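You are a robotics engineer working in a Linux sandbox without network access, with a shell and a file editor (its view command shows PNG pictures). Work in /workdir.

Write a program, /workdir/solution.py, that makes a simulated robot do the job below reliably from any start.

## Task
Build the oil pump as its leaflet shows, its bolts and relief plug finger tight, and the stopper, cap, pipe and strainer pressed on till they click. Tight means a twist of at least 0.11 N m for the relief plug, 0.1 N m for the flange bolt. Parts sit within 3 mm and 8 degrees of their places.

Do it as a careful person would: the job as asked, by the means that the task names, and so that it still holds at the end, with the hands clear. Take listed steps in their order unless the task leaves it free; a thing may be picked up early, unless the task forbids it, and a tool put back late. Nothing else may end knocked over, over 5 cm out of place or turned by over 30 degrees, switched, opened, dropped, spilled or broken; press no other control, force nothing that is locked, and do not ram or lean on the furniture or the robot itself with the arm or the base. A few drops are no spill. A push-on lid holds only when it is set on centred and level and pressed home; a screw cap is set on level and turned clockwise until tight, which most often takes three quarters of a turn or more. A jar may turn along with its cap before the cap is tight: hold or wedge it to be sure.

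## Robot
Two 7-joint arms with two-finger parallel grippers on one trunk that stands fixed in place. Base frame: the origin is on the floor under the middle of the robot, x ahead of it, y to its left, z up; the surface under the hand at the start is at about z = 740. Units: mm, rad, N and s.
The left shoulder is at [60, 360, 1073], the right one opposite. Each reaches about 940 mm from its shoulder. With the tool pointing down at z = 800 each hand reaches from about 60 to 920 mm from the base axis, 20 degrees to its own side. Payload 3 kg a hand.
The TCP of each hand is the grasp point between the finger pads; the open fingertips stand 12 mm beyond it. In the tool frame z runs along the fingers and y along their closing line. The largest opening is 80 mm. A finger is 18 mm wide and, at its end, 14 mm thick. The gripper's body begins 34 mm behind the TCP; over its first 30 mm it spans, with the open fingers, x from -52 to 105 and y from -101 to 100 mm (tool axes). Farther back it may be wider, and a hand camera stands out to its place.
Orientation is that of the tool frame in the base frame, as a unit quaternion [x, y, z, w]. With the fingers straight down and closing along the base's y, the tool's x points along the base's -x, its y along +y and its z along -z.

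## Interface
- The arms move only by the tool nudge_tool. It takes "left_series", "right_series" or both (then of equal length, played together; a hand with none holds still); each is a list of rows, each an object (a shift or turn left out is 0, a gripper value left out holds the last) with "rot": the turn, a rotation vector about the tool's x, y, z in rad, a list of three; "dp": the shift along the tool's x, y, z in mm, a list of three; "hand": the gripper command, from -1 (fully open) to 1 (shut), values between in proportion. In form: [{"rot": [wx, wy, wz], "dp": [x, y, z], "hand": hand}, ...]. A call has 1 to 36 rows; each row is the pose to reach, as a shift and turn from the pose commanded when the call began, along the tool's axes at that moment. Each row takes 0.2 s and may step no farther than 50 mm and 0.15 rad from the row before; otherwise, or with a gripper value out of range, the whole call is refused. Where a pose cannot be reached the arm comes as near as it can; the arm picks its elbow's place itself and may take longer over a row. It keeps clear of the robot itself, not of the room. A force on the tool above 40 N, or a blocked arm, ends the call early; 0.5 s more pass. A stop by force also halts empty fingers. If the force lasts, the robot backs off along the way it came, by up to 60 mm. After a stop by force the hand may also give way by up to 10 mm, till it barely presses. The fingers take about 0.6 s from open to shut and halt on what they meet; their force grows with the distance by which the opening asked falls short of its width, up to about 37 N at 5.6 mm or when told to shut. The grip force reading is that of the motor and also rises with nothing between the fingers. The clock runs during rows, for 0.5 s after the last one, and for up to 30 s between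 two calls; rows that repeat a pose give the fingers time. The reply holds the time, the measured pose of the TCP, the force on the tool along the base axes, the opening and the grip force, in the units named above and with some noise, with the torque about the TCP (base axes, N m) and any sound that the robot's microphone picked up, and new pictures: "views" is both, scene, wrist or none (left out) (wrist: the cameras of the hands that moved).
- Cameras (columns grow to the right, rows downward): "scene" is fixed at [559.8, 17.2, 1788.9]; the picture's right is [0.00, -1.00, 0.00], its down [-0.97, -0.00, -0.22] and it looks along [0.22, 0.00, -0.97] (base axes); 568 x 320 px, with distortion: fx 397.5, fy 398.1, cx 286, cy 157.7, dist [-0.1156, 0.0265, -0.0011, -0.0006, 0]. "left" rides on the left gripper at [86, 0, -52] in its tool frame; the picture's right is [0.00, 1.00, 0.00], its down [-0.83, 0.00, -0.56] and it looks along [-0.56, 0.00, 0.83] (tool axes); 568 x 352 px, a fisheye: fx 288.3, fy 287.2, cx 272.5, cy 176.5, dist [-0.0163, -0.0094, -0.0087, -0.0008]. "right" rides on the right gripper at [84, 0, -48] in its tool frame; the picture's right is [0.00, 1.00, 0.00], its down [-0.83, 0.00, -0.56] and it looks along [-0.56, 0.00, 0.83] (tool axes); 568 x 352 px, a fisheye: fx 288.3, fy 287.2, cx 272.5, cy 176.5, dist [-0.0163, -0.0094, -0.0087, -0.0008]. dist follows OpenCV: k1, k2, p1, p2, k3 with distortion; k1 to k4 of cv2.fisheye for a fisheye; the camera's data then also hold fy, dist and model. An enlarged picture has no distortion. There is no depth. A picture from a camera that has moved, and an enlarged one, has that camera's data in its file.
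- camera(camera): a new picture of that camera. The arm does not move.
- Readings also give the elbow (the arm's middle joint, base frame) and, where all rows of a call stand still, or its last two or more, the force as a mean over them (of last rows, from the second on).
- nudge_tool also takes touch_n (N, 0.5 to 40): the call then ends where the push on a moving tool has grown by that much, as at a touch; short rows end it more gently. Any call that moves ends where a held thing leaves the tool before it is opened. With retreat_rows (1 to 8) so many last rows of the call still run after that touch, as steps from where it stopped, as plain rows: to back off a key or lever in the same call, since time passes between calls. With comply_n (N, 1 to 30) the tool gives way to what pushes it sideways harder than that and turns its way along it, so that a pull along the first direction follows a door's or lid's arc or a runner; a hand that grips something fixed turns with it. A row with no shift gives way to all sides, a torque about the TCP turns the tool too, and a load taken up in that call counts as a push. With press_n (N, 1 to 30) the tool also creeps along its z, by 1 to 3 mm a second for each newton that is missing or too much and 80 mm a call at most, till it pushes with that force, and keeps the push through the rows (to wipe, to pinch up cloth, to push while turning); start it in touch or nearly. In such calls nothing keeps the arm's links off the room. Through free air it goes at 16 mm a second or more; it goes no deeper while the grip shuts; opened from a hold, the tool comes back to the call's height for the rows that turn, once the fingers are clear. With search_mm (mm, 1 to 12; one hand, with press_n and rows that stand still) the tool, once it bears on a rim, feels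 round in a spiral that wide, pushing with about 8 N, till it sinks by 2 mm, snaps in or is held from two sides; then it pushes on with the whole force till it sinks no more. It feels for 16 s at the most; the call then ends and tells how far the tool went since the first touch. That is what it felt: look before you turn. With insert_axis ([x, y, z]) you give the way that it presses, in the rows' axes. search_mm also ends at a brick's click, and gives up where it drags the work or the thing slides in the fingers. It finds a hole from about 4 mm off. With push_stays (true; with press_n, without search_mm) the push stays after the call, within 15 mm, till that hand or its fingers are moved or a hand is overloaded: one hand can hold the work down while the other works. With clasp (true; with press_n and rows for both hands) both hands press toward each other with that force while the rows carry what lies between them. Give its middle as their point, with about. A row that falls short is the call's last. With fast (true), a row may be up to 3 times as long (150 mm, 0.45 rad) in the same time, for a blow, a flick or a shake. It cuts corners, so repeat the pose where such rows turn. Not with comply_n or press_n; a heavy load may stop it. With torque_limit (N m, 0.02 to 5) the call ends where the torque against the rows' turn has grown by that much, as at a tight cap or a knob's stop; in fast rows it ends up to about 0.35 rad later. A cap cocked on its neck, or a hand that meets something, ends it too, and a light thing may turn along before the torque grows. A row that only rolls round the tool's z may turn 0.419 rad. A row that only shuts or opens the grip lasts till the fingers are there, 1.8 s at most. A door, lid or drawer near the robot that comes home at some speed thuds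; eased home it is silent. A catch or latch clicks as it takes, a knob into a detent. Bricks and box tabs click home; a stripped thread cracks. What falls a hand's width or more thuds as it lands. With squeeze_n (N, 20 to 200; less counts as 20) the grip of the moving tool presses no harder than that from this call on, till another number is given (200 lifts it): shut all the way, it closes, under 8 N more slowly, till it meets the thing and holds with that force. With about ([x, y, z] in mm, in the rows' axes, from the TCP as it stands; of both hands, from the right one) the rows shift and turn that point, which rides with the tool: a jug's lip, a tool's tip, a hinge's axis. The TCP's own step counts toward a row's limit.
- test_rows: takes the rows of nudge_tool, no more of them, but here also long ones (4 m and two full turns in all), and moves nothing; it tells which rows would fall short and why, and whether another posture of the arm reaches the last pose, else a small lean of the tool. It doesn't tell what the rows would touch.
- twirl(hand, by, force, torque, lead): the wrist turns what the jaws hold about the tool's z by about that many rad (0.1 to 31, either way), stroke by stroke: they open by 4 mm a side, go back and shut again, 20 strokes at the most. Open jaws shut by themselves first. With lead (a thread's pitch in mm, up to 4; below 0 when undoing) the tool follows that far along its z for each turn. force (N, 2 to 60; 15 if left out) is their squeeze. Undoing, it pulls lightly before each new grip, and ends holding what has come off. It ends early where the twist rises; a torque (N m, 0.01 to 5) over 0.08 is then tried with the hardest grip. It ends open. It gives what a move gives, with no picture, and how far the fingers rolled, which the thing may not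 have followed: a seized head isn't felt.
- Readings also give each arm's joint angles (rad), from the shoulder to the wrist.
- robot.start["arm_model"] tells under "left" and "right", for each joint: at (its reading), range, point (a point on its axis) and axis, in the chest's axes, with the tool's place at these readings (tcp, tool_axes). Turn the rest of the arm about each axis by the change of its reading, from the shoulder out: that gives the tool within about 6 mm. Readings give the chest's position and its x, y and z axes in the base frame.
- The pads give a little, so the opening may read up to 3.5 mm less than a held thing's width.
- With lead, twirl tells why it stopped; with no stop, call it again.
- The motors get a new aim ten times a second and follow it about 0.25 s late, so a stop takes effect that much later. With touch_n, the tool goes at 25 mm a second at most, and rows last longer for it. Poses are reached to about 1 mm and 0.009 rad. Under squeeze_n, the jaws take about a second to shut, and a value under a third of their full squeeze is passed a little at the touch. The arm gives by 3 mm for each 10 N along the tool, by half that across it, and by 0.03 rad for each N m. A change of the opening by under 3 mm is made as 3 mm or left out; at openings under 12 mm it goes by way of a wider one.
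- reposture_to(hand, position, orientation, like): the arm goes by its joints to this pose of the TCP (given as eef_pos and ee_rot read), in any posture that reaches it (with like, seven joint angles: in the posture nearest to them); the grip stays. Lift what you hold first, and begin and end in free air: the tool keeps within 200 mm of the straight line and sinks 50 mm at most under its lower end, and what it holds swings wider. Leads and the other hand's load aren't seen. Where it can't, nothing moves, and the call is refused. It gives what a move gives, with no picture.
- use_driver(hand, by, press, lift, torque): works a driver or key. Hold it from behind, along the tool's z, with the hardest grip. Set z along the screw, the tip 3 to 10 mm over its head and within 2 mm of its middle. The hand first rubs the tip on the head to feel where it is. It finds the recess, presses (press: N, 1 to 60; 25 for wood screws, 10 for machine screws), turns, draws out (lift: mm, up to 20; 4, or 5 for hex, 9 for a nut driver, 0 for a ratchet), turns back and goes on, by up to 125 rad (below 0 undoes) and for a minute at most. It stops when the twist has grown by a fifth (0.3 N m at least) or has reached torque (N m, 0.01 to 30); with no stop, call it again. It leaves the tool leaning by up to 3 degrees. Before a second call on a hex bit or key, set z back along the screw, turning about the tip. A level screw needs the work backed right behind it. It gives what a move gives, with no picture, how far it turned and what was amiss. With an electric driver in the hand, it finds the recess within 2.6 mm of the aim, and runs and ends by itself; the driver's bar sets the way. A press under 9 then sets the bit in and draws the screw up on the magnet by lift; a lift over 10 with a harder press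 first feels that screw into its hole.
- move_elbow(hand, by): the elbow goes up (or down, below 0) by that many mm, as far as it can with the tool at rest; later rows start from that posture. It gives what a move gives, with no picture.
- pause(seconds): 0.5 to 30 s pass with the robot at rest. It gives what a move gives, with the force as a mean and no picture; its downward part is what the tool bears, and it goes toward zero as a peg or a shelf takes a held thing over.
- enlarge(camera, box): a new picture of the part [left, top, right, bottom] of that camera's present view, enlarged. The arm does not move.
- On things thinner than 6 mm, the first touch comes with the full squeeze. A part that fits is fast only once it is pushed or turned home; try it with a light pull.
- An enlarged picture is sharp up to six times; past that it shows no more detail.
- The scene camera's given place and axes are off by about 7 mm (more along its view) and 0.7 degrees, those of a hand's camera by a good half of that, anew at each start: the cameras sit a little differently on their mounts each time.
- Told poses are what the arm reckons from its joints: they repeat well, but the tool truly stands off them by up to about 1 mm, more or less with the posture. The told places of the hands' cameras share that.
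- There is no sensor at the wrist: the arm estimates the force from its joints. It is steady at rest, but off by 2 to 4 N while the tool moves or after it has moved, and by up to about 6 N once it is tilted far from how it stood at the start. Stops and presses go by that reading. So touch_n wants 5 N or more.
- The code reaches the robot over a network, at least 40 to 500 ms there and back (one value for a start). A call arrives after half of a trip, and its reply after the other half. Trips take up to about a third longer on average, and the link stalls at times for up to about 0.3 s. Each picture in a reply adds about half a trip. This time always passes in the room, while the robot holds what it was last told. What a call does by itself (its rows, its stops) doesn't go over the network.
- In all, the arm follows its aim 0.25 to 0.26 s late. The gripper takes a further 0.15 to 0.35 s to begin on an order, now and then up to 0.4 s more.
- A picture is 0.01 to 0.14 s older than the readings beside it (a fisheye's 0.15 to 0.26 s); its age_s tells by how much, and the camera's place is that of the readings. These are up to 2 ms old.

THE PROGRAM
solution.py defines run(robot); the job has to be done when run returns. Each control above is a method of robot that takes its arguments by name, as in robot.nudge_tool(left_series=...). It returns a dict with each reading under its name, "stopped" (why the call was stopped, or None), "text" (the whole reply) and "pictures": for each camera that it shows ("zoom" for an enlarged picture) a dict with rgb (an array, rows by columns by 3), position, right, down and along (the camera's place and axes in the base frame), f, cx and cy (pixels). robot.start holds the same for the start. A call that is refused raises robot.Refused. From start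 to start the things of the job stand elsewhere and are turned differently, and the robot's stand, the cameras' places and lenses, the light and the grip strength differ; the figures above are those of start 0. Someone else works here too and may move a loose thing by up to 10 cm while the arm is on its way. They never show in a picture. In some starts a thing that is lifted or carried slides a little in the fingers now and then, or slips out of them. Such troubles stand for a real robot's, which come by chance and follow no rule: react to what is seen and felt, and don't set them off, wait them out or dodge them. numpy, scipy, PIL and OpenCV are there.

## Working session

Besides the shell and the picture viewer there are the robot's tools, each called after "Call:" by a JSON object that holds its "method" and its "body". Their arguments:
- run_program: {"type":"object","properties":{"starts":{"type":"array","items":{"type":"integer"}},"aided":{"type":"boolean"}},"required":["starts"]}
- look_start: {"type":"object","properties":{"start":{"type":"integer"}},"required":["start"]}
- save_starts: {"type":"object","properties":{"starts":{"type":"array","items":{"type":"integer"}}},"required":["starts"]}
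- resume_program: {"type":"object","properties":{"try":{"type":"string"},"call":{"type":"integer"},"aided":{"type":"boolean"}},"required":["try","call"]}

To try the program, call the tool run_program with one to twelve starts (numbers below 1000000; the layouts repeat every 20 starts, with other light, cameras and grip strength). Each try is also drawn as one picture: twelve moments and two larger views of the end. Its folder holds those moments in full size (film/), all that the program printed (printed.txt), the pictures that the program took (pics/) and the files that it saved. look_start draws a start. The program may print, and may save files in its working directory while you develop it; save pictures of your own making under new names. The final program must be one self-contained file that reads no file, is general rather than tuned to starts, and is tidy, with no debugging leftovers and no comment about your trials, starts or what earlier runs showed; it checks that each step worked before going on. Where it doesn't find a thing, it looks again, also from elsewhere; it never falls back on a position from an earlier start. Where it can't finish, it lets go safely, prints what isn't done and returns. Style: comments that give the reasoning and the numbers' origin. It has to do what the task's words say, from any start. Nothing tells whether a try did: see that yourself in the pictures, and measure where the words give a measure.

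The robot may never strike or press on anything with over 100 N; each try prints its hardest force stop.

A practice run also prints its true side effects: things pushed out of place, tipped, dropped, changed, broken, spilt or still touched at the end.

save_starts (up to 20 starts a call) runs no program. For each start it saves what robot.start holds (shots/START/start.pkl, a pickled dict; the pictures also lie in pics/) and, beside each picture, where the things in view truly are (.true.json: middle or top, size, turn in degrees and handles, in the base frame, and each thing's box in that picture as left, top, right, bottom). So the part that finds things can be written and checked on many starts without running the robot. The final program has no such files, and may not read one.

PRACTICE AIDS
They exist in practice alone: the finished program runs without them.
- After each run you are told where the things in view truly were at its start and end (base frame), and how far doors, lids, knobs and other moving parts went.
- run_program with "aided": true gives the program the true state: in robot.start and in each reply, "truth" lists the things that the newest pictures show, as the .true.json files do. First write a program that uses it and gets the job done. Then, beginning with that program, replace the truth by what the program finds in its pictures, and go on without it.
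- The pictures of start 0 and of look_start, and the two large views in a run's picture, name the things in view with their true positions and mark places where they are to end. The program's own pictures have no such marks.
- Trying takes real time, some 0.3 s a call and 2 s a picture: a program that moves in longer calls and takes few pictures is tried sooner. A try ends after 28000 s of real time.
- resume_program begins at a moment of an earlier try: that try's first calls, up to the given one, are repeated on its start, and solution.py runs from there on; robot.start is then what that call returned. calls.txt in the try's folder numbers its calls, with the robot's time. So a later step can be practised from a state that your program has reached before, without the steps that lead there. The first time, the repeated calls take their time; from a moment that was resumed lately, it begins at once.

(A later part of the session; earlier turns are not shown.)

```bash
cd /workdir && cat dev/src/c_vision.py dev/src/d_arm.py
```

```text
# ------------------------------------------------------------------ vision

def ramp(value, low, high):
    return np.clip((value - low) / (high - low), 0, 1)


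def colour_share(rgb, colour):
    """How well pixels (0 to 255) pass for one of the kit's colours, 0 to 1."""
    hue, sat, val = np.moveaxis(cv2.cvtColor(np.float32(rgb) / 255, cv2.COLOR_RGB2HSV), -1, 0)
    if colour == "pale":
        return ramp(sat, 0.38, 0.25) * ramp(val, 0.15, 0.3)
    if colour == "dark":
        return ramp(val, 0.55, 0.3) * ramp(sat * val, 0.1, 0.06)
    middle, width = {"red": (0, 18), "yellow": (46, 20), "green": (135, 30), "cyan": (190, 18)}[colour]
    least = 0.36 if colour == "green" else 0.18        # the mat is green too, but duller than the spring
    return ramp(abs(wrap(hue - middle)), width + 10, width) * ramp(sat, least, least + 0.14)


class View:
    """One picture, placed in a frame; fix corrects the told camera (shift, then turn, in its own axes)."""

    def __init__(self, picture, fix, frame):
        self.picture = picture
        u, _, vt = np.linalg.svd(np.column_stack([picture[k] for k in ("right", "down", "along")]))
        self.told = Pose(np.array(picture["position"], float), u @ vt).seen_from(frame)
        self.rgb = np.float32(picture["rgb"])
        self.soft = cv2.GaussianBlur(self.rgb, (0, 0), 0.8)
        self.correct(fix)

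    def correct(self, fix):
        self.camera = self.told.carry(Pose(np.zeros(3)).moved(fix))
        return self

    def pixels(self, points):
        return lens(self.picture, self.camera.local(points))

    def shows(self, px, margin=1):
        return ((px > margin) & (px < np.array(self.rgb.shape[1::-1]) - 1 - margin)).all(-1)

    def sample(self, px, image=None):
        px = np.float32(px)
        return cv2.remap(self.soft if image is None else image, px[..., 0], px[..., 1],
                         cv2.INTER_LINEAR, borderMode=cv2.BORDER_REPLICATE)

    def per_mm(self, point):
        return self.picture["f"] / np.linalg.norm(point - self.camera.at)

    def layers(self, corner, size, z, colour):
        """The picture laid onto a level square, one pixel a mm, rows along x: edge directions
        (as doubled angles, so that light on dark counts like dark on light) and the colour's share."""
        x, y = np.meshgrid(corner[0] + np.arange(size), corner[1] + np.arange(size), indexing="ij")
        px = self.pixels(np.stack([x, y, np.full(x.shape, z)], -1))
        blur = 0.35 * self.per_mm(vec(x.mean(), y.mean(), z))
        plan = self.sample(px, cv2.GaussianBlur(self.rgb, (0, 0), blur))
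        gx, gy = np.gradient(plan, axis=(0, 1))
        xx, yy, xy = (cv2.GaussianBlur(g.sum(2), (0, 0), 0.7) for g in (gx * gx, gy * gy, gx * gy))
        strength = xx + yy + 150            # slopes under 12 grey levels a mm count for little
        layers = np.dstack([(xx - yy) / strength, 2 * xy / strength, colour_share(plan, colour)])
        return np.float32(layers * self.shows(px)[..., None])

    def seek_edges(self, edges, reach):
        """Looks across each edge point for the nearest strong change of colour.
        Gives where it lies, the direction of the search and whether there is one."""
        px = self.pixels(edges[:, :3])
        if not len(px):
            return px, px, np.zeros(0, bool)
        along = unit(self.pixels(edges[:, :3] + 0.1 * edges[:, 3:]) - px)
        across = along[:, ::-1] * (-1, 1)
        steps = np.arange(-reach - 1, reach + 1.1, 0.5)
        track = px[:, None] + steps[:, None] * across[:, None]
        strips = [self.sample(track + k * along[:, None]) for k in (-1, 0, 1)]
        mean = sum(strips) / 3
        slope = np.linalg.norm(mean[:, 2:] - mean[:, :-2], axis=2)
        sideways = np.linalg.norm(strips[2] - strips[0], axis=2)[:, 2:-2] / 2
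        a, b, c, steps = slope[:, :-2], slope[:, 1:-1], slope[:, 2:], steps[2:-2]
        # An edge is a peak of the slope, above the grain, that runs within 30 degrees of the model's.
        peak = (b >= a) & (b >= c) & (b > 4) & (sideways < 0.6 * b)
        row, k = np.arange(len(px)), np.argmax(peak * b * np.exp(-1.5 * (steps / reach) ** 2), 1)
        a, b, c = a[row, k], b[row, k], c[row, k]
        offset = steps[k] + 0.25 * (a - c) / np.minimum(a - 2 * b + c, -1e-3)
        found = peak[row, k] & self.shows(px, reach)
        return px + (offset * found)[:, None] * across, across, found


def lens(picture, local):
    """Pixels of points in the camera's axes, for a fisheye or an enlarged picture."""
    if picture.get("model") == "fisheye":
        r = np.maximum(np.hypot(local[..., 0], local[..., 1]), 1e-6)
        angle = np.minimum(np.arctan2(r, local[..., 2]), 1.3)
        scale = angle * np.polyval([*picture["dist"][3::-1], 1], angle ** 2) / r
    else:
        scale = 1 / np.maximum(local[..., 2], 1)
    focal = vec(picture["f"], picture.get("fy", picture["f"]))
    return local[..., :2] * scale[..., None] * focal + (picture["cx"], picture["cy"])


def visible(view, shape, pose, depth):
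    """The edges that the shape shows in this pose, down to depth below its top."""
    e = shape.edges(pose.local(view.camera.at))
    e = e[e[:, 2] > -depth - 0.3]
    return np.hstack([pose.of(e[:, :3]), e[:, 3:] @ pose.axes.T])


def scan(view, shape, poses, half, depth=np.inf, count=1):
    """Slides the shape, as it looks in each of the poses, up to half (mm) either way on the level.
    Gives the best places as (score, pose)."""
    eye, middle = view.camera.at, np.round(np.mean([p.at[:2] for p in poses], 0))
    pad = int(max(shape.radius, shape.length * 0.7)) + 16
    layers, scores = {}, []
    for pose in poses:
        edges, core = visible(view, shape, pose, depth), pose.of(shape.core[shape.core[:, 2] > -depth])
        level = 2 * round(np.median(edges[:, 2]) / 2)
        if level not in layers:
            layers[level] = view.layers(middle - half - pad, 2 * (half + pad) + 1, level, shape.colour)

        def flat(p):
            return (eye + (p - eye) * (level - eye[2]) / (p[:, 2:] - eye[2]))[:, :2] - middle + pad

        def cells(p):
            return tuple(np.clip(np.round(p), 0, 2 * pad).astype(int).T)
        # What lies far off the level would shift against the rest as the shape slides.
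        edges, core = edges[abs(edges[:, 2] - level) < 15], core[abs(core[:, 2] - level) < 15]
        at = flat(edges[:, :3])
        dx, dy = unit(flat(edges[:, :3] + 0.1 * edges[:, 3:]) - at).T
        doubled = np.column_stack([dy * dy - dx * dx, -2 * dx * dy, 0 * dx])
        # Every direction weighs about the same, or any long straight edge would pass for a lying pin.
        weight = 1 / (len(at) / 20 + (np.maximum(doubled @ doubled.T, 0) ** 2).sum(1))
        around = (at + 3 * unit(at - at.mean(0)))[ConvexHull(at).vertices]
        stencil = np.zeros((2 * pad + 1, 2 * pad + 1, 3), np.float32)
        np.add.at(stencil, cells(at), doubled * weight[:, None] / weight.sum())
        np.add.at(stencil, cells(flat(core)), vec(0, 0, 0.5 / len(core)))
        np.add.at(stencil, cells(around), vec(0, 0, -0.25 / len(around)))
        scores.append(cv2.matchTemplate(layers[level], stencil, cv2.TM_CCORR))
    best, which = np.max(scores, 0), np.argmax(scores, 0)
    places = []
    for _ in range(count):
        i, j = np.unravel_index(np.argmax(best), best.shape)
        pose = poses[which[i, j]]
        places.append((best[i, j], pose.shifted((i - half, j - half, 0))))
        cv2.circle(best, (int(j), int(i)), max(12, int(shape.radius)), -1, -1)
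    return places


def fit(views, shape, pose, free, depth=np.inf, reaches=(2.0, 1.2, 0.7, 0.4)):
    """Moves the shape onto the edges of the pictures.  free lists the coordinates that may
    change (0 to 2 shifts, 3 to 5 turns); reaches are the search widths in mm.
    Gives the share of the shape's edges that the pictures bear out, and the pose."""
    basis = np.diag([1, 1, 1, *[1 / shape.radius] * 3])[list(free)]
    for reach in reaches:
        pairs = []
        for view in views:
            e = visible(view, shape, pose, depth)
            seen, across, found = view.seek_edges(e, max(1.5, reach * view.per_mm(pose.at)))
            pairs.append((view, pose.local(e[found, :3]), seen[found], across[found]))

        def misses(x):
            now = pose.moved(x @ basis)
            return np.concatenate([((v.pixels(now.of(p)) - seen) * across).sum(1) / v.per_mm(pose.at)
                                   for v, p, seen, across in pairs] + [0.05 * x])
        pose = pose.moved(least_squares(misses, np.zeros(len(basis)), loss="cauchy", f_scale=reach / 3,
                                        max_nfev=12).x @ basis)
    return support(views, shape, pose, depth), pose


def best(scored):
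    """The entry with the highest first member."""
    return max(scored, key=lambda entry: entry[0])


def cheapest(options):
    """The entry with the lowest first member."""
    return min(options, key=lambda entry: entry[0])


def support(views, shape, pose, depth=np.inf):
    """Share of the edges that lie within 0.3 mm (0.7 pixels at least) of one in the pictures."""
    hits, total = 0, 0
    for view in views:
        e = visible(view, shape, pose, depth)
        px, near = view.pixels(e[:, :3]), max(0.7, 0.3 * view.per_mm(pose.at))
        seen, _, found = view.seek_edges(e, near + 1)
        hits += np.sum(found & (np.linalg.norm(seen - px, axis=1) < near))
        total += max(view.shows(px).sum(), 0.7 * len(px))       # some of it may be out of the picture
    return hits / max(total, 1)


def tint(view, shape, pose, depth=np.inf):
    """How much of the shape's inside has its colour in the picture."""
    px = view.pixels(pose.of(shape.core[shape.core[:, 2] > -depth]))
    return (colour_share(view.sample(px[None]), shape.colour) * view.shows(px)).mean()


# ------------------------------------------------------------------ arms

def attitude(yaw, tilt):
    """Tool axes: fingers down, the camera looking towards yaw, then the fingertips swung
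    that way by tilt.  The pads stay vertical, so upright parts can be held at any tilt."""
    return about_z(yaw) @ about_y(-tilt) @ np.diag([-1.0, 1, -1])


def finger_drop(tilt):
    """How far the lowest corner of a finger (12 beyond the TCP, 18 wide) lies under the TCP."""
    return 12 * np.cos(np.radians(tilt)) + 9 * abs(np.sin(np.radians(tilt)))


def grip_order(gap):
    return {} if gap is None else dict(hand=float(np.clip(1 - gap / 40, -1, 1)))


class Arm:
    """One arm with its camera.  It reckons in the base frame at first, and after its calibration in
    the pump's frame as its own joints and camera measure it, which takes out their steady errors."""

    def __init__(self, robot, side):
        self.robot, self.side = robot, side
        self.outward = 1 if side == "left" else -1
        model = robot.start["arm_model"][side]
        shoulder, elbow, wrist, last = np.array(model["point"])[[1, 3, 5, 6]]
        self.shoulder = shoulder + robot.start["chest position"]
        self.stretch = np.linalg.norm(elbow - shoulder) + np.linalg.norm(wrist - elbow)
        self.wrist_aside = np.linalg.norm(np.cross(wrist - last, model["axis"][6]))
        self.wrist_back = abs((wrist - model["tcp"]) @ model["axis"][6])
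        self.frame, self.fix = Pose(np.zeros(3)), np.zeros(6)
        self.clicked, self.settled = False, True
        self.read(robot.start)
        self.wide = robot.start["pictures"][side]
        self.mount = View(self.wide, self.fix, self.frame).told.seen_from(self.tool)

    def rebase(self, frame):
        self.frame, self.shoulder = frame, frame.local(self.frame.of(self.shoulder))
        self.read(self.reply)

    def read(self, reply):
        def get(name):
            return np.array(reply[f"{self.side}_{name}"], float)
        self.tool = Pose(get("eef_pos"), Rotation.from_quat(get("ee_rot")).as_matrix()).seen_from(self.frame)
        self.gap, self.force, axes = float(get("finger_gap")), get("wrist_force") @ self.frame.axes, self.tool.axes
        # The last joint tells which way round the hand has come to its yaw.
        rough = self.bearing(self.at) + self.outward * np.degrees(get("joint angles")[6])
        self.yaw = rough + wrap(np.degrees(np.arctan2(-axes[0, 1], axes[1, 1])) - rough)
        self.tilt = np.degrees(np.arctan2(axes[:, 2] @ heading(self.yaw), -axes[2, 2]))
        self.clicked |= bool(re.search("heard.*(snap|click)", reply.get("text", "")))
        self.reply = reply
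        return reply

    @property
    def at(self):
        return self.tool.at.copy()

    def bearing(self, point):
        return np.degrees(np.arctan2(*(point - self.shoulder)[1::-1]))

    def spare_reach(self, at, yaw, tilt):
        """How far the arm is from being stretched."""
        along = attitude(yaw, tilt)[:, 2]
        v = at - self.wrist_back * along - self.shoulder
        return self.stretch - np.hypot(np.linalg.norm(np.cross(v, along)) - self.wrist_aside, v @ along)

    def reaches(self, at, yaw, tilt, spare):
        """Whether there is that much reach to spare, and 15 degrees of the last joint's range."""
        return -105 < self.outward * (self.bearing(at) - yaw) < 190 and self.spare_reach(at, yaw, tilt) > spare

    def send(self, rows, **options):
        self.settled = False
        return self.read(self.robot.nudge_tool(**{f"{self.side}_series": rows}, **options))

    def turn_to(self, yaw, tilt):
        return Rotation.from_matrix(self.tool.axes.T @ attitude(yaw, tilt)).as_rotvec()

    def follow(self, stations, gap=None, step=40, **options):
        """Moves through stations (x, y, z, yaw, tilt) at step mm a row.  Gives why it was stopped, or None."""
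        path = [np.r_[self.at, self.yaw, self.tilt]]
        for station in stations:
            way = station - path[-1]
            count = int(max(np.linalg.norm(way[:3]) / step, np.hypot(*way[3:]) / 8.2)) + 1     # 0.15 rad a row
            path += list(np.linspace(path[-1], station, count + 1)[1:])
        # Twenty rows to a call keep its turn under half a circle, where a rotation vector is unambiguous.
        for chunk in np.array_split(path[1:], (len(path) + 18) // 20):
            rows = [dict(dp=self.tool.local(p[:3]).tolist(), rot=self.turn_to(*p[3:]).tolist(), **grip_order(gap))
                    for p in chunk]
            first = np.array(rows[0]["rot"])        # longer than planned if the tool stands askew
            lead_in = np.linspace(0, 1, int(np.linalg.norm(first) / 0.149) + 2)[1:-1]
            reply = self.send([dict(rot=(share * first).tolist()) for share in lead_in] + rows, **options)
            if reply["stopped"] or "out of reach" in reply["text"]:
                break
        return reply["stopped"]

    def move(self, at, yaw=None, tilt=None, **options):
        return self.follow([np.r_[at, self.yaw if yaw is None else yaw, self.tilt if tilt is None else tilt]],
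                           **options)

    def go(self, at, yaw=None, tilt=None, **options):
        """A straight move through free air that has to arrive."""
        for _ in range(2):
            stopped = self.move(at, yaw, tilt, **options)
            if not stopped and np.linalg.norm(self.at - at) < 6:
                return
        raise Trouble(f"the {self.side} hand didn't get to {np.round(at)}: {stopped or 'out of reach'}")

    def park(self):
        """Goes up, then aside to where neither the other arm nor its camera's view is hindered."""
        rest = self.frame.local(vec(620, 300 * self.outward, 960))
        if apart(self.at, rest) > 10:
            self.go(vec(*self.at[:2], max(self.at[2], rest[2] - 30)))
            self.go(rest, -self.frame.yaw, 0, gap=80)

    def shift(self, way, count=1, **options):
        """Shifts the tool's aim, whatever load holds the tool itself off it."""
        return self.send([dict(dp=(share * way @ self.tool.axes).tolist())
                          for share in np.linspace(0, 1, count + 1)[1:]], **options)["stopped"]

    def roll(self, yaw, sink=0.0, **options):
        """Rolls about the tool's own axis, at the 0.419 rad a row that this allows, and sinks along it."""
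        turn = np.radians(self.yaw - yaw)
        return self.send([dict(rot=[0, 0, share * turn], dp=[0, 0, share * sink])
                          for share in np.linspace(0, 1, int(abs(turn) / 0.418) + 2)[1:]], **options)["stopped"]

    def trim(self, at, yaw, tilt, tolerance=0.45):
        """Small corrections until the tool stands within the tolerance.  Friction in the joints
        leaves it some 0.3 mm off its aim at random, so only part of each error is taken up."""
        for attempt in range(4):
            miss, turn = at - self.at, self.turn_to(yaw, tilt)
            if np.hypot(*miss[:2]) < tolerance + 0.08 * attempt and abs(miss[2]) < 1 and np.linalg.norm(turn) < 0.01:
                return
            gain = 0.9 if np.linalg.norm(miss) > 1.5 else 0.6
            self.send([dict(dp=(gain * miss @ self.tool.axes).tolist(), rot=(0.6 * turn).tolist())])

    def grip(self, gap, **options):
        self.send([grip_order(gap)] * 2, **options)

    def push(self, force, down_to):
        """Presses straight down in small steps until there is a click, the force is reached or the TCP is
        down to that height, then takes the load off.  The arm gives outward as well as upward (0.12 mm/N),
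        which would cock a pin in its hole, so each step also draws back and takes up any side force."""
        start, idle, outward = self.at, self.force, heading(self.bearing(self.at))
        aim = start
        for _ in range(24):
            load = self.force - idle
            DEBUG("    push", self.at - start, load)
            if self.clicked or load[2] > force or self.at[2] < down_to:
                break
            step = vec(*(0.7 * (start - self.at + 0.15 * load) - 0.45 * outward)[:2], -1.8)
            aim = aim + step
            if self.shift(step):
                return          # stopped by force: the robot gives way by itself
        self.shift(self.at - aim, 2)

    def settle(self):
        """The arm follows its aim 0.25 s late and a picture is up to 0.26 s older than its
        camera's told place, so the half second at the end of a move isn't enough."""
        if not self.settled:
            self.read(self.robot.pause(seconds=0.5))
        self.settled = True

    def look(self):
        self.settle()
        return View(self.robot.camera(camera=self.side)["pictures"][self.side], self.fix, self.frame)

    def zoom(self, point, half):
        """An enlarged picture of what lies within half (mm) of point."""
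        self.settle()
        local = self.tool.carry(self.mount).carry(Pose(np.zeros(3)).moved(self.fix)).local(point)
        size = np.array(self.wide["rgb"].shape[1::-1])
        reach = np.clip(self.wide["f"] * half / np.linalg.norm(local), 30, 170)
        middle = np.clip(lens(self.wide, local), reach, size - reach)
        box = [int(v) for v in (*(middle - reach), *(middle + reach))]
        return View(self.robot.enlarge(camera=self.side, box=box)["pictures"]["zoom"], self.fix, self.frame)
```

```bash
cd /workdir && cat dev/src/e_calib.py dev/src/f_kit.py
```

```text
# ------------------------------------------------------------------ calibration

def spot_body(view, rough):
    """Fits the body's top in an enlarged picture, from a rough idea of its pose."""
    guesses = [Pose(rough.at + UP * dz, about_z(rough.yaw + turn)) for dz in range(-38, 39, 2) for turn in (-2, 0, 2)]
    return fit([view], BODY, scan(view, BODY, guesses, 30)[0][1], range(6), reaches=(2.5, 1.5, 1, 0.7))


def find_body(arm):
    """Searches the table for the body's top.  The camera may sit 15 mm off along its view,
    which makes the top seem that much higher or lower."""
    for x, y in ((650, 100), (650, 250), (600, 0), (480, 200)):
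        arm.go(vec(x, y * arm.outward, 1020), 0, 0)
        view = arm.look()
        guesses = [Pose(vec(x + 60, (y - 50) * arm.outward, TABLE_Z + 62 + dz), about_z(yaw))
                   for dz in range(-20, 21, 10) for yaw in range(-90, 90, 5)]
        share, pose = best(fit([view], BODY, p, (0, 1, 2, 5), reaches=(3, 2, 1.5))
                           for _, p in scan(view, BODY, guesses, 220, count=3))
        DEBUG("body", share, pose.at, pose.yaw)
        if share > 0.4 and spot_body(arm.zoom(pose.at, 82), pose)[0] > 0.55:
            return pose
    raise Trouble("the pump body isn't in sight")


def calibrate(arm, rough):
    """Finds the camera's true mounting and the pump's pose together, from pictures of the
    body's top with the hand turned (for the offset across the tool) and tilted (along it)."""
    bearing = arm.bearing(rough.at)
    near = rough.at - heading(bearing) * max(20, apart(rough.at, arm.shoulder) - 780)
    sightings = []
    for turn, tilt, ahead in ((0, 0, 0), (-75, 0, 0), (0, 25, 0), (0, -15, -30), (75, 0, 0), (150, 0, 0)):
        yaw = bearing - arm.outward * turn
        arm.go(near + heading(bearing) * ahead + UP * (90 + tilt), yaw, tilt)
        view = arm.zoom(rough.at, 82)
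        share, seen = spot_body(view, rough)
        DEBUG("  body", turn, tilt, share)
        if share > 0.5:
            edges = visible(view, BODY, seen, np.inf)
            px, across, found = view.seek_edges(edges, 3)
            sightings.append((view, seen.local(edges[found, :3]), px[found], across[found]))
    if len(sightings) < 4:
        raise Trouble(f"the {arm.side} camera doesn't show the pump body clearly")

    def misses(x):
        pump = Pose(x[6:9], about_z(x[9]))
        return np.concatenate([((v.correct(x[:6]).pixels(pump.of(p)) - px) * across).sum(1)
                               for v, p, px, across in sightings])
    x = np.r_[arm.fix, rough.at, rough.yaw]
    for loss in ("soft_l1", "cauchy"):
        result = least_squares(misses, x, loss=loss, x_scale=[1, 1, 1, 0.01, 0.01, 0.01, 1, 1, 1, 1])
        x = result.x
    if np.median(abs(result.fun)) > 1:
        raise Trouble(f"the {arm.side} camera's pictures of the pump body disagree")
    arm.fix = x[:6]
    # The top is the same both ways round: the relief tower tells the ends apart.
    view = arm.look()
    ends = [Pose(x[6:9], about_z(wrap(x[9] + turn))) for turn in (0, 180)]
    arm.rebase(max(ends, key=lambda end: support([view], TOWER_SHAPE, Pose(end.of((*TOWER, TOWER_TOP))))))
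    DEBUG("calib", arm.side, arm.fix[:3], np.degrees(arm.fix[3:]), arm.frame.at, arm.frame.yaw, len(sightings), np.median(abs(result.fun)))


# ------------------------------------------------------------------ the kit

@dataclass(eq=False)
class Part:
    """Levels are those of the part's top, in the pump's frame."""
    name: str
    shape: object
    floor: float            # the level of what it stands in or on in the kit
    height: float           # how much of it shows there
    width: float            # between the pads
    bite: float             # how far the fingertips go below its top
    seat: tuple             # where its top belongs
    rest: float             # the level to which it goes in without force
    sure: float             # the level under which it is guided and may be let go
    joint: str = "loose"    # or "tight", "snap", "thread"
    pitch: float = 0.0
    home: Pose = None       # where it was first seen
    pose: Pose = None       # where it was last seen
    entered: bool = False

    @property
    def hidden(self):
        return self.shape in (PLUNGER, SPRING)

    @property
    def flat(self):
        return isinstance(self.shape, Plate)

    def middle(self, pose):
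        return pose.of((0, 0, -self.shape.length / 2))

    def depth(self, pose):
        """How far below its top its edges can be counted on to show."""
        return self.height if pose.lean < 30 else np.inf

    def in_seat(self, pose):
        """Whether it is in its seat: right down if it goes in loosely, else far enough to be pressed or screwed."""
        highest = self.seat[2] + 1.8 if self.joint == "loose" else self.sure + 1
        return (apart(pose.at, self.seat) < 2 and self.seat[2] - 2 < pose.at[2] < highest
                and pose.lean < (2 if self.flat else 6))


def kit():
    """The parts in the leaflet's order.  The short gear goes before the long one, whose shaft would be in the way."""
    return [
        Part("short gear", SHORT_GEAR, TRAY, 42, 12, 17, (0, -GEAR_OFFSET, 20), 20, 26),
        Part("long gear", LONG_GEAR, TRAY, 82, 12, 22, (0, GEAR_OFFSET, 60), 60, 66),
        *[Part(f"dowel {k}", DOWEL, TRAY, 15, 8, 8, (*hole, 11.5), 15, 20.5, "tight")
          for k, hole in enumerate(DOWEL_HOLES, 1)],
        Part("relief plunger", PLUNGER, TRAY, 16, 14, 8, (*TOWER, -10), 31, 38.5),
        Part("relief spring", SPRING, TRAY, 17, 12, 8, (*TOWER, 13), 31, 39.5),
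        Part("relief plug", PLUG, TRAY, 14, 19, 9.5, (*TOWER, 34.8), 40.5, 41.5, "thread", 1.5),
        Part("gasket", GASKET, RAILS, 2, 38, 5, (0, 0, 2.2), 7, 8.5),
        Part("cover", COVER, MAT, 26, 60, 11, (0, 0, 28), 28, 31),
        *[Part(f"flange bolt {k}", BOLT, TRAY, 25, 13, 7.5, (*hole, 25), 32.7, 40, "thread", 1.25)
          for k, hole in enumerate(BOLT_HOLES, 1)],
        Part("stopper", STOPPER, TRAY, 12, 18, 9, (*OUTLET, 32), 33, 35.5, "snap"),
        Part("collar", COLLAR, MAT, 10, 22, 8, (0, GEAR_OFFSET, 38.5), 38.5, 55),
        Part("sprocket", SPROCKET, MAT, 11, 43, 9, (0, GEAR_OFFSET, 49.4), 49.4, 56),
        Part("cap", CAP, MAT, 14, 20, 11, (0, GEAR_OFFSET, 64.2), 65.2, 70, "snap"),
        Part("pipe", PIPE, TRAY, 61, 16, 20, (*INLET, 77.3), 78.3, 81.5, "snap"),
        Part("strainer", STRAINER, MAT, 23.8, 44.4, 11, (*INLET, 90.7), 91.7, 95, "snap"),
    ]


# ------------------------------------------------------------------ room to move

@lru_cache(maxsize=None)
def hand_points(gap):
    """A lattice that fills the hand at this opening, in tool axes."""
    g = gap / 2
    boxes = [
        ((-9, g, -8), (9, g + 14, 12)),                 # finger
        ((-10.5, g + 4, -20), (10.5, g + 21, -8)),      # its crank
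        ((-10.5, g + 10, -34), (10.5, g + 26, -20)),
        ((-18, 0, -70), (18, 101, -34)),                # body
        ((-52, 0, -80), (-18, 18, -44)),                # box on its back
        ((62, 0, -70), (115, 17, -34)),                 # camera
        ((-55, 0, -190), (55, 55, -100)),               # wrist
    ]
    spacings = (4, 5, 5, 7, 7, 7, 18)                   # no obstacle is thinner than a dowel
    half = np.vstack([list(product(*(np.linspace(a, b, int(np.ceil((b - a) / spacing)) + 1) for a, b in zip(*box))))
                      for box, spacing in zip(boxes, spacings)])
    return np.vstack([half, half * (1, -1, 1)])


def block(x, y, z):
    return np.array(list(product(x, y, [z])), float)


# The body, the relief tower, the web between them and the base plate.
PUMP = [BODY.skin, TOWER_SHAPE.skin + (*TOWER, TOWER_TOP), block((-7, 7), (-90, -55), -8),
        block((-65, 65), (-121, 78), BASE)]


class Relief:
    """The height of everything on the table, in cells of a mm.  Things are given as clouds of points."""
    corner = vec(-330, -600)

    def __init__(self, floor, things):
        heights = np.full((600, 1200), floor, np.float32)
        slices = [(level, p[p[:, 2] > level - 0.3, :2]) for p in things for level in np.unique(np.round(2 * p[:, 2])) / 2]
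        for level, points in sorted(slices, key=lambda s: s[0]):
            if level > floor:
                cells = np.int32(np.round(points - self.corner))[:, ::-1]
                cv2.fillConvexPoly(heights, cv2.convexHull(np.ascontiguousarray(cells)), float(level))
        self.widened = {0: heights}

    def under(self, points, margin=0):
        """The greatest height within margin of each point."""
        if margin not in self.widened:
            disc = cv2.getStructuringElement(cv2.MORPH_ELLIPSE, (2 * margin + 1,) * 2)
            self.widened[margin] = cv2.dilate(self.widened[0], disc)
        cells = np.clip(np.round(points[..., :2] - self.corner), 0, (599, 1199)).astype(int)
        return self.widened[margin][cells[..., 0], cells[..., 1]]

    def rise(self, points, margin):
        """By how much the points have to go up to be clear; negative if they are."""
        return np.max(self.under(points, margin) - points[..., 2])


def strain(arm, relief, at, yaw, tilt, gap):
    """How awkward a pose of the hand is, and how much higher it has to stay to touch nothing.
    The weights put room beside the hand first, then a clear view, spare reach and an upright tool."""
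    if not arm.reaches(at, yaw, tilt, 12):
        return np.inf, 0.0
    tool = Pose(at, attitude(yaw, tilt))
    hand = tool.of(hand_points(gap))
    shy = max(0.0, relief.rise(hand, 0) + 0.8)
    crowding = sum(np.clip(relief.rise(hand, margin) - shy, 0, 4) for margin in (1, 3, 6, 10))
    blind = relief.rise(tool.of(np.linspace((14, 0, 0), arm.mount.at, 25)), 3) > shy
    spare = min(arm.spare_reach(at, yaw, tilt), 35)
    return 2.5 * crowding + 12 * blind - 0.4 * spare + 0.5 * abs(tilt) + 0.04 * abs(yaw - arm.bearing(at)), shy
```

```bash
cd /workdir && cat dev/src/g_bench.py
```

```text
# ------------------------------------------------------------------ finding things

def centred(shape, middle, axes):
    return Pose(middle + axes[:, 2] * shape.length / 2, axes)


def resting(shape, middle, axes, floor):
    """The pose of a shape that rests on a level floor with its middle over a point."""
    pose = centred(shape, middle, axes)
    return pose.shifted(UP * (floor - pose.of(shape.skin)[:, 2].min()))


def spins(shape):
    """Turns about its axis that show a shape to within 2.5 mm."""
    return np.arange(0, shape.period, min(shape.period / 4, np.degrees(2.5 / shape.radius))) if shape.period else [0]


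def stances(shape, lean):
    """The axes that a shape may have at this lean, in steps that show its ends to within 1.2 mm."""
    if lean % 180 == 0:
        return [about_y(lean) @ about_z(spin) for spin in spins(shape)]
    step = min(12, np.degrees(2.4 / (shape.length / 2)))
    return [about_z(to) @ about_y(lean) @ about_z(shape.lying_spin) for to in np.arange(0, 360, step)]


def likeness(views, part, pose, free, **options):
    """Fits the part to the views and rates the result by both its edges and its colour."""
    share, pose = fit(views, part.shape, pose, free, part.depth(pose), **options)
    colour = np.mean([tint(view, part.shape, pose, part.depth(pose)) for view in views])
    return share * min(1, colour / 0.4), pose


def landed(part, pose, eye, relief):
    """One picture gives no depth: slides a glimpsed part along the line of sight to where it would rest."""
    middle, skin = part.middle(pose), pose.of(part.shape.skin)
    shifts = np.arange(110 - middle[2], MAT - middle[2], -2)[:, None] * (eye - middle) / (eye - middle)[2]
    ground = np.argmax(np.r_[relief.under(middle + shifts) > (middle + shifts)[:, 2], True])
    for shift in shifts[:ground][::-1]:
        if np.mean(relief.under(skin + shift) > skin[:, 2] + shift[2] + 1) < 0.1:
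            return pose.shifted(shift)
    return pose


def stands_out(part, pose, relief):
    """Whether a fair share of the part is above all that is known to be there, unlike a hole or another part."""
    skin = pose.of(part.shape.skin)
    return np.percentile(skin[:, 2] - relief.under(skin), 75) > min(4, part.shape.length / 4)


def near_any(point, others):
    return any(np.linalg.norm(point - other) < 9 for other in others)


def crossing(eyes, points):
    """Where the lines of sight from the eyes through the points come closest."""
    across = [np.eye(3) - np.outer(d, d) for d in unit(np.subtract(points, eyes))]
    return np.linalg.solve(sum(across), sum(a @ eye for a, eye in zip(across, eyes)))


def recognise(views, part, rough, eye, relief):
    """The likeness and pose of a part that was glimpsed from eye, by two close views.  A glimpse
    often has the place right and the attitude wrong, so every way to lie is tried again."""
    shape, middle = part.shape, part.middle(rough)
    # It may stand in a hole, and so lie deeper than it seemed.
    guesses = [rough.shifted(dz * (eye - middle) / (eye - middle)[2]) for dz in range(-21, 13, 3)]
    for lean in [] if part.flat else [0, *shape.leans(), 30, 60]:
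        poses = [centred(shape, middle, axes) for axes in stances(shape, lean)]
        way = landed(part, poses[0], eye, relief).at - poses[0].at
        for _, pose in scan(views[0], shape, [p.shifted(way) for p in poses], 22, part.depth(poses[0]), 3):
            _, other = scan(views[1], shape, [pose], 22, part.depth(pose))[0]
            point = crossing([view.camera.at for view in views], [part.middle(pose), part.middle(other)])
            guesses += [pose, centred(shape, point, pose.axes)]
    share, pose = best(likeness(views, part, g, range(6), reaches=(3, 2, 1.2, 0.7, 0.4)) for g in guesses)
    # Edges tell the lean only roughly; on a flat it is known from the shape.
    lean = min([0, *shape.leans()], key=lambda angle: abs(angle - pose.lean))
    if abs(lean - pose.lean) < (1 if part.flat else 18):
        axes = about_z(pose.leans_to) @ about_y(lean - pose.lean) @ about_z(-pose.leans_to) @ pose.axes
        level = best(likeness(views, part, centred(shape, part.middle(pose) + dz * UP, axes), (0, 1, 2, 5))
                     for dz in (-2, 0, 2))
        if level[0] > 0.85 * share:
            return level
    return share, pose


class Bench:
    """What stands where, and how the hands get round it."""

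    def __init__(self, robot):
        self.arms = Arm(robot, "left"), Arm(robot, "right")
        self.parts = kit()
        # The leaflet leans back behind the mat; a ramp at its steepest keeps the hands off it.
        self.fixtures = [block((x, 300), (-600, 600), 3 * (x - 150)) for x in range(140, 240, 8)]

    def relief(self, floor=MAT, without=None):
        parts = [p.pose.of(p.shape.skin) for p in self.parts if p.pose and p is not without]
        return Relief(floor, PUMP + self.fixtures + parts)

    def travel(self, arm, at, yaw, tilt, gap=None, load=None, via=()):
        """Takes the hand to at, over whatever is in the way.  A load (points in tool axes) goes as low
        as it safely can, so that it wouldn't fall far, and stops 8 mm over what lies beneath at."""
        for other in self.arms:
            if other is not arm:
                other.park()
        empty = load is None
        body = np.vstack([hand_points(int(max(arm.gap, gap or 0)) + 2)] + ([] if empty else [load]))
        corners = np.array([arm.at[:2], *via, at[:2]])
        run = np.r_[0, np.cumsum(np.linalg.norm(np.diff(corners, axis=0), axis=1))]
        count = int(max(run[-1] / 24, np.hypot(yaw - arm.yaw, tilt - arm.tilt) / 8)) + 2
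        way = np.linspace((0, 0, 0, arm.yaw, arm.tilt), (0, 0, 0, yaw, tilt), count)
        way[:, :2] = np.column_stack([np.interp(np.linspace(0, run[-1], count), run, c) for c in corners.T])
        for station in way[1:-1]:       # while it turns, the hand may have to draw back to stay within reach
            low = vec(*station[:2], min(arm.at[2], at[2]))
            station[:3] -= heading(arm.bearing(low)) * max(0, 12 - arm.spare_reach(low, *station[3:]))
        relief = self.relief(floor=MAT + 22)        # a part that has been moved unseen is no higher than this
        need = np.array([relief.rise(Pose(p[:3], attitude(*p[3:])).of(body), 10) + (14 if empty else 8) for p in way])
        last = at[2] if empty else need[-1]
        need = maximum_filter1d(need, 3)
        need[0] = max(need[0], arm.at[2])
        if empty:
            need = np.maximum(need, np.linspace(arm.at[2], last, count))
        way[:, 2] = np.minimum(np.maximum.accumulate(need), np.maximum.accumulate(need[::-1])[::-1])
        goal = np.r_[at[:2], last, yaw, tilt]
        if gap is not None and abs(gap - arm.gap) > 6 and way[0, 2] > arm.at[2] + 3:
            arm.go(way[0, :3])          # up before the fingers move
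        # The first and last stations are given twice, or the arm would cut those corners.
        stopped = arm.follow([way[0], *way, way[-1], goal], gap, step=40 if empty else 30)
        if not stopped and 3 < np.linalg.norm(arm.at - goal[:3]) < 20:
            stopped = arm.follow([goal])
        if stopped or np.linalg.norm(arm.at - goal[:3]) > 6:
            raise Trouble(f"the {arm.side} hand didn't get to {np.round(goal[:3])}: {stopped or 'out of reach'}")

    def overlook(self, arm, spot, yaw):
        """Pictures of a square of 300 mm round spot: the whole view, then nine enlarged tiles, each with its middle."""
        middles = [vec(*spot[:2], -25) + about_z(yaw) @ (dx, dy, 0) for dx in (-95, 0, 95) for dy in (-100, 0, 100)]
        self.travel(arm, middles[4] - 55 * heading(yaw) + 175 * UP, yaw, 0, gap=80)
        return [(arm.look(), middles[4])] + [(arm.zoom(middle, 78), middle) for middle in middles]

    def sightings(self, part, tiles, poses, count, relief=None):
        """The best places for the part in the tiles that no other part has, as (likeness, pose, eye).  poses
        gives the poses to try at a tile's middle; with a relief, their level is only a first guess."""
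        shape, found = part.shape, []
        for view, middle in tiles[:1] if part.flat else tiles[1:]:
            tried = poses(middle)
            places = scan(view, shape, tried, 150 if part.flat else 52, part.depth(tried[0]), 2 + count // 4)
            found += [(score, pose, view) for score, pose in places if not self.taken(part, pose)]
        rated = []
        for _, pose, view in sorted(found, key=lambda f: -f[0])[:count]:
            eye, free = view.camera.at, (0, 1, 3, 4, 5) if pose.lean > 10 else (0, 1, 5) if shape.period else (0, 1)
            if relief and part.flat:    # a plate is big enough for its size to tell its level and slant
                rated.append((*likeness([view], part, pose, range(6), reaches=(8, 6, 4, 3, 2, 1.2)), eye))
            else:
                rated.append((*likeness([view], part, landed(part, pose, eye, relief) if relief else pose, free), eye))
        return rated

    def taken(self, part, pose):
        """Whether another part is known to stand at this place in the kit."""
        return any(apart(part.middle(pose), p.middle(p.pose)) < min(p.shape.radius, 45) + 3
                   for p in self.parts if p.pose and p is not part and not p.entered)

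    def survey(self):
        """Calibrates both hands on the pump body and finds the parts on either side of it."""
        left, right = self.arms
        right.park()
        calibrate(left, find_body(left))
        left.park()
        calibrate(right, left.frame)
        right.park()
        sides = [self.overlook(arm, vec(-20, 275 * np.sign(arm.shoulder[1])), 0) for arm in self.arms[::-1]]
        found = []
        for part in {p.shape: p for p in self.parts}.values():
            def standing(middle):
                return [Pose(vec(*middle[:2], part.floor + part.height), about_z(spin)) for spin in spins(part.shape)]
            alike = sum(p.shape is part.shape for p in self.parts)
            found += [(*seen, part.shape) for tiles in sides for seen in self.sightings(part, tiles, standing, alike + 5)]
        # The clearest sightings choose first: each gear looks fairly like the other one, too.
        for share, pose, _, shape in sorted(found, key=lambda f: -f[0]):
            part = next((p for p in self.parts if p.shape is shape and not p.pose), None)
            if part and share > 0.3 and not self.taken(part, pose):
                part.home = part.pose = pose
                DEBUG("found", part.name, share, pose.at, pose.yaw)
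                if shape is GASKET:     # it lies on two rails
                    self.fixtures += [pose.of(block((-34, 34), (y - 3, y + 3), -2)) for y in (-38, 38)]
        holes = np.array([p.pose.at for p in self.parts if p.pose and p.floor == TRAY])
        if len(holes):      # the tray has a rim of 33 mm round its holes
            self.fixtures.append(block(*zip(holes.min(0)[:2] - 33, holes.max(0)[:2] + 33), TRAY))

    def close_views(self, target, half, count):
        """Enlarged pictures of a point from as many clear directions, at least 50 degrees apart, by one hand.
        For a point far out, the hand stands back and tilts."""
        relief, options = self.relief(), []
        for arm, yaw, tilt, back in product(self.arms, range(-210, 211, 15), (0, 15, 30), (15, 65)):
            tool = Pose(target + UP * (20 + half + max(0, tilt - 15)) - back * heading(yaw), attitude(yaw, tilt))
            if arm.reaches(tool.at, yaw, tilt, 20):
                lift = max(0, relief.rise(tool.of(hand_points(80)), 10) + 14)
                sight = np.linspace(target, tool.of(arm.mount.at) + UP * lift, 40)[3:]
                cost = 0.3 * (lift + tilt + back) + 3 * max(0, relief.rise(sight, 3))
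                cost += 0.05 * (abs(yaw - arm.bearing(target)) + apart(arm.at, target))
                options.append((cost, arm, tool.at + UP * lift, yaw, tilt))
        views = []
        for _ in range(count):
            if not options:
                raise Trouble(f"no hand gets a view of {np.round(target)}")
            _, arm, at, yaw, tilt = cheapest(options)
            self.travel(arm, at, yaw, tilt, gap=80)
            views.append(arm.zoom(target, half))
            options = [(o[0] + 10 * (abs(wrap(o[3] - yaw)) < 70), *o[1:]) for o in options
                       if o[1] is arm and abs(wrap(o[3] - yaw)) > 50]
        return views

    def examine(self, part, rough, eye):
        """Takes a close look from two sides at what was glimpsed from eye.  Gives its likeness and its pose."""
        shape, middle = part.shape, part.middle(rough)
        views = self.close_views(middle - 4 * unit(eye - middle), max(shape.radius, shape.length / 2) + 22, 2)
        return recognise(views, part, rough, eye, self.relief())

    def glimpses(self, part, tiles, tried):
        """Untried places in the tiles where the part may be, upright, lying or leaning, the likeliest first."""
        shape, relief, seen = part.shape, self.relief(), []
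        for lean in [0] if part.flat else [0, *shape.leans(), 30, 60]:
            def poses(middle):
                # A plate may even hang on the long shaft; the rest can't lie higher than on the cover's boss.
                top = 60 if part.flat else min(28, relief.under(middle, 45))
                return [resting(shape, middle, axes, floor) for axes in stances(shape, lean)
                        for floor in np.arange(MAT + 6, top + 8, 14 if shape.radius > 15 else 28)]
            seen += [(share, pose, eye) for share, pose, eye in self.sightings(part, tiles, poses, 8, relief)
                     if share > 0.2 and not self.taken(part, pose) and not near_any(part.middle(pose), tried)]
            if seen and best(seen)[0] > 0.6:
                break
        return sorted(seen, key=lambda s: -s[0])

    def find(self, part, near):
        """Looks for a part that isn't where it was: round near first, then all over the bench, from two sides.
        Gives its pose, or None."""
        grid = sorted((vec(-20, y, 0) for y in (-330, -110, 110, 330)), key=lambda spot: apart(spot, near))
        towards_pump = np.degrees(np.arctan2(-near[1], max(-near[0], 0)))
        looks = [(near, towards_pump), (near, 0.0)] + [(spot, yaw) for spot in grid for yaw in (0, -80 * np.sign(spot[1]))]
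        relief, tried = self.relief(), []
        for spot, yaw in looks:
            arm = min(self.arms, key=lambda a: apart(a.shoulder, spot))
            spot = spot - heading(arm.bearing(spot)) * max(0, apart(arm.shoulder, spot) - 770)
            enough = len(tried) + 4
            for glimpse, rough, eye in self.glimpses(part, self.overlook(arm, spot, yaw), tried):
                if len(tried) == enough:
                    break
                if near_any(part.middle(rough), tried):
                    continue
                tried.append(part.middle(rough))
                with suppress(Trouble):     # a false glimpse may lie out of reach
                    share, pose = self.examine(part, rough, eye)
                    DEBUG("  examined", glimpse, rough.at, rough.lean, share, pose.at, pose.lean, pose.leans_to, stands_out(part, pose, relief), TRUTH(self.arms[0], part, pose))
                    if share > 0.45 and stands_out(part, pose, relief):
                        # Where both ends are alike, the one nearer the robot is the handier top.
                        flip = part.shape.two_way and pose.lean > 80 and pose.axes[0, 2] > 0
                        return centred(part.shape, part.middle(pose), pose.axes * (1, -1, -1)) if flip else pose
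        return None

    def follow_pump(self):
        """The pump stands loose.  If it has been shifted, the frame goes with it and the rest stays behind."""
        lids = [Part("body", BODY, MAT, 40, 0, 0, (0, 0, 0), 0, 0)] + [p for p in self.parts if p.flat and p.entered]
        lid, seat = lids[-1], vec(*lids[-1].seat)
        view, = self.close_views(seat, 130, 1)
        guesses = [Pose(seat, about_z(yaw)) for yaw in range(-30, 31, 3)]
        share, seen = fit([view], lid.shape, scan(view, lid.shape, guesses, 100)[0][1], (0, 1, 5))
        DEBUG("  pump", share, seen.at, seen.yaw)
        if share < 0.45 or max(apart(seen.at, seat), abs(seen.yaw)) < 2:
            return
        share, seen = self.examine(lid, seen, view.camera.at)
        if share > 0.45 and abs(seen.at[2] - seat[2]) < 2:
            moved = Pose(vec(*seen.at[:2], 0), about_z(seen.yaw))
            DEBUG("  PUMP MOVED", share, moved.at, moved.yaw)
            for arm in self.arms:
                arm.rebase(arm.frame.carry(moved))
            self.fixtures = [moved.local(points) for points in self.fixtures]
            for part in self.parts:
                if not part.entered:
                    part.home, part.pose = (pose and pose.seen_from(moved) for pose in (part.home, part.pose))
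```

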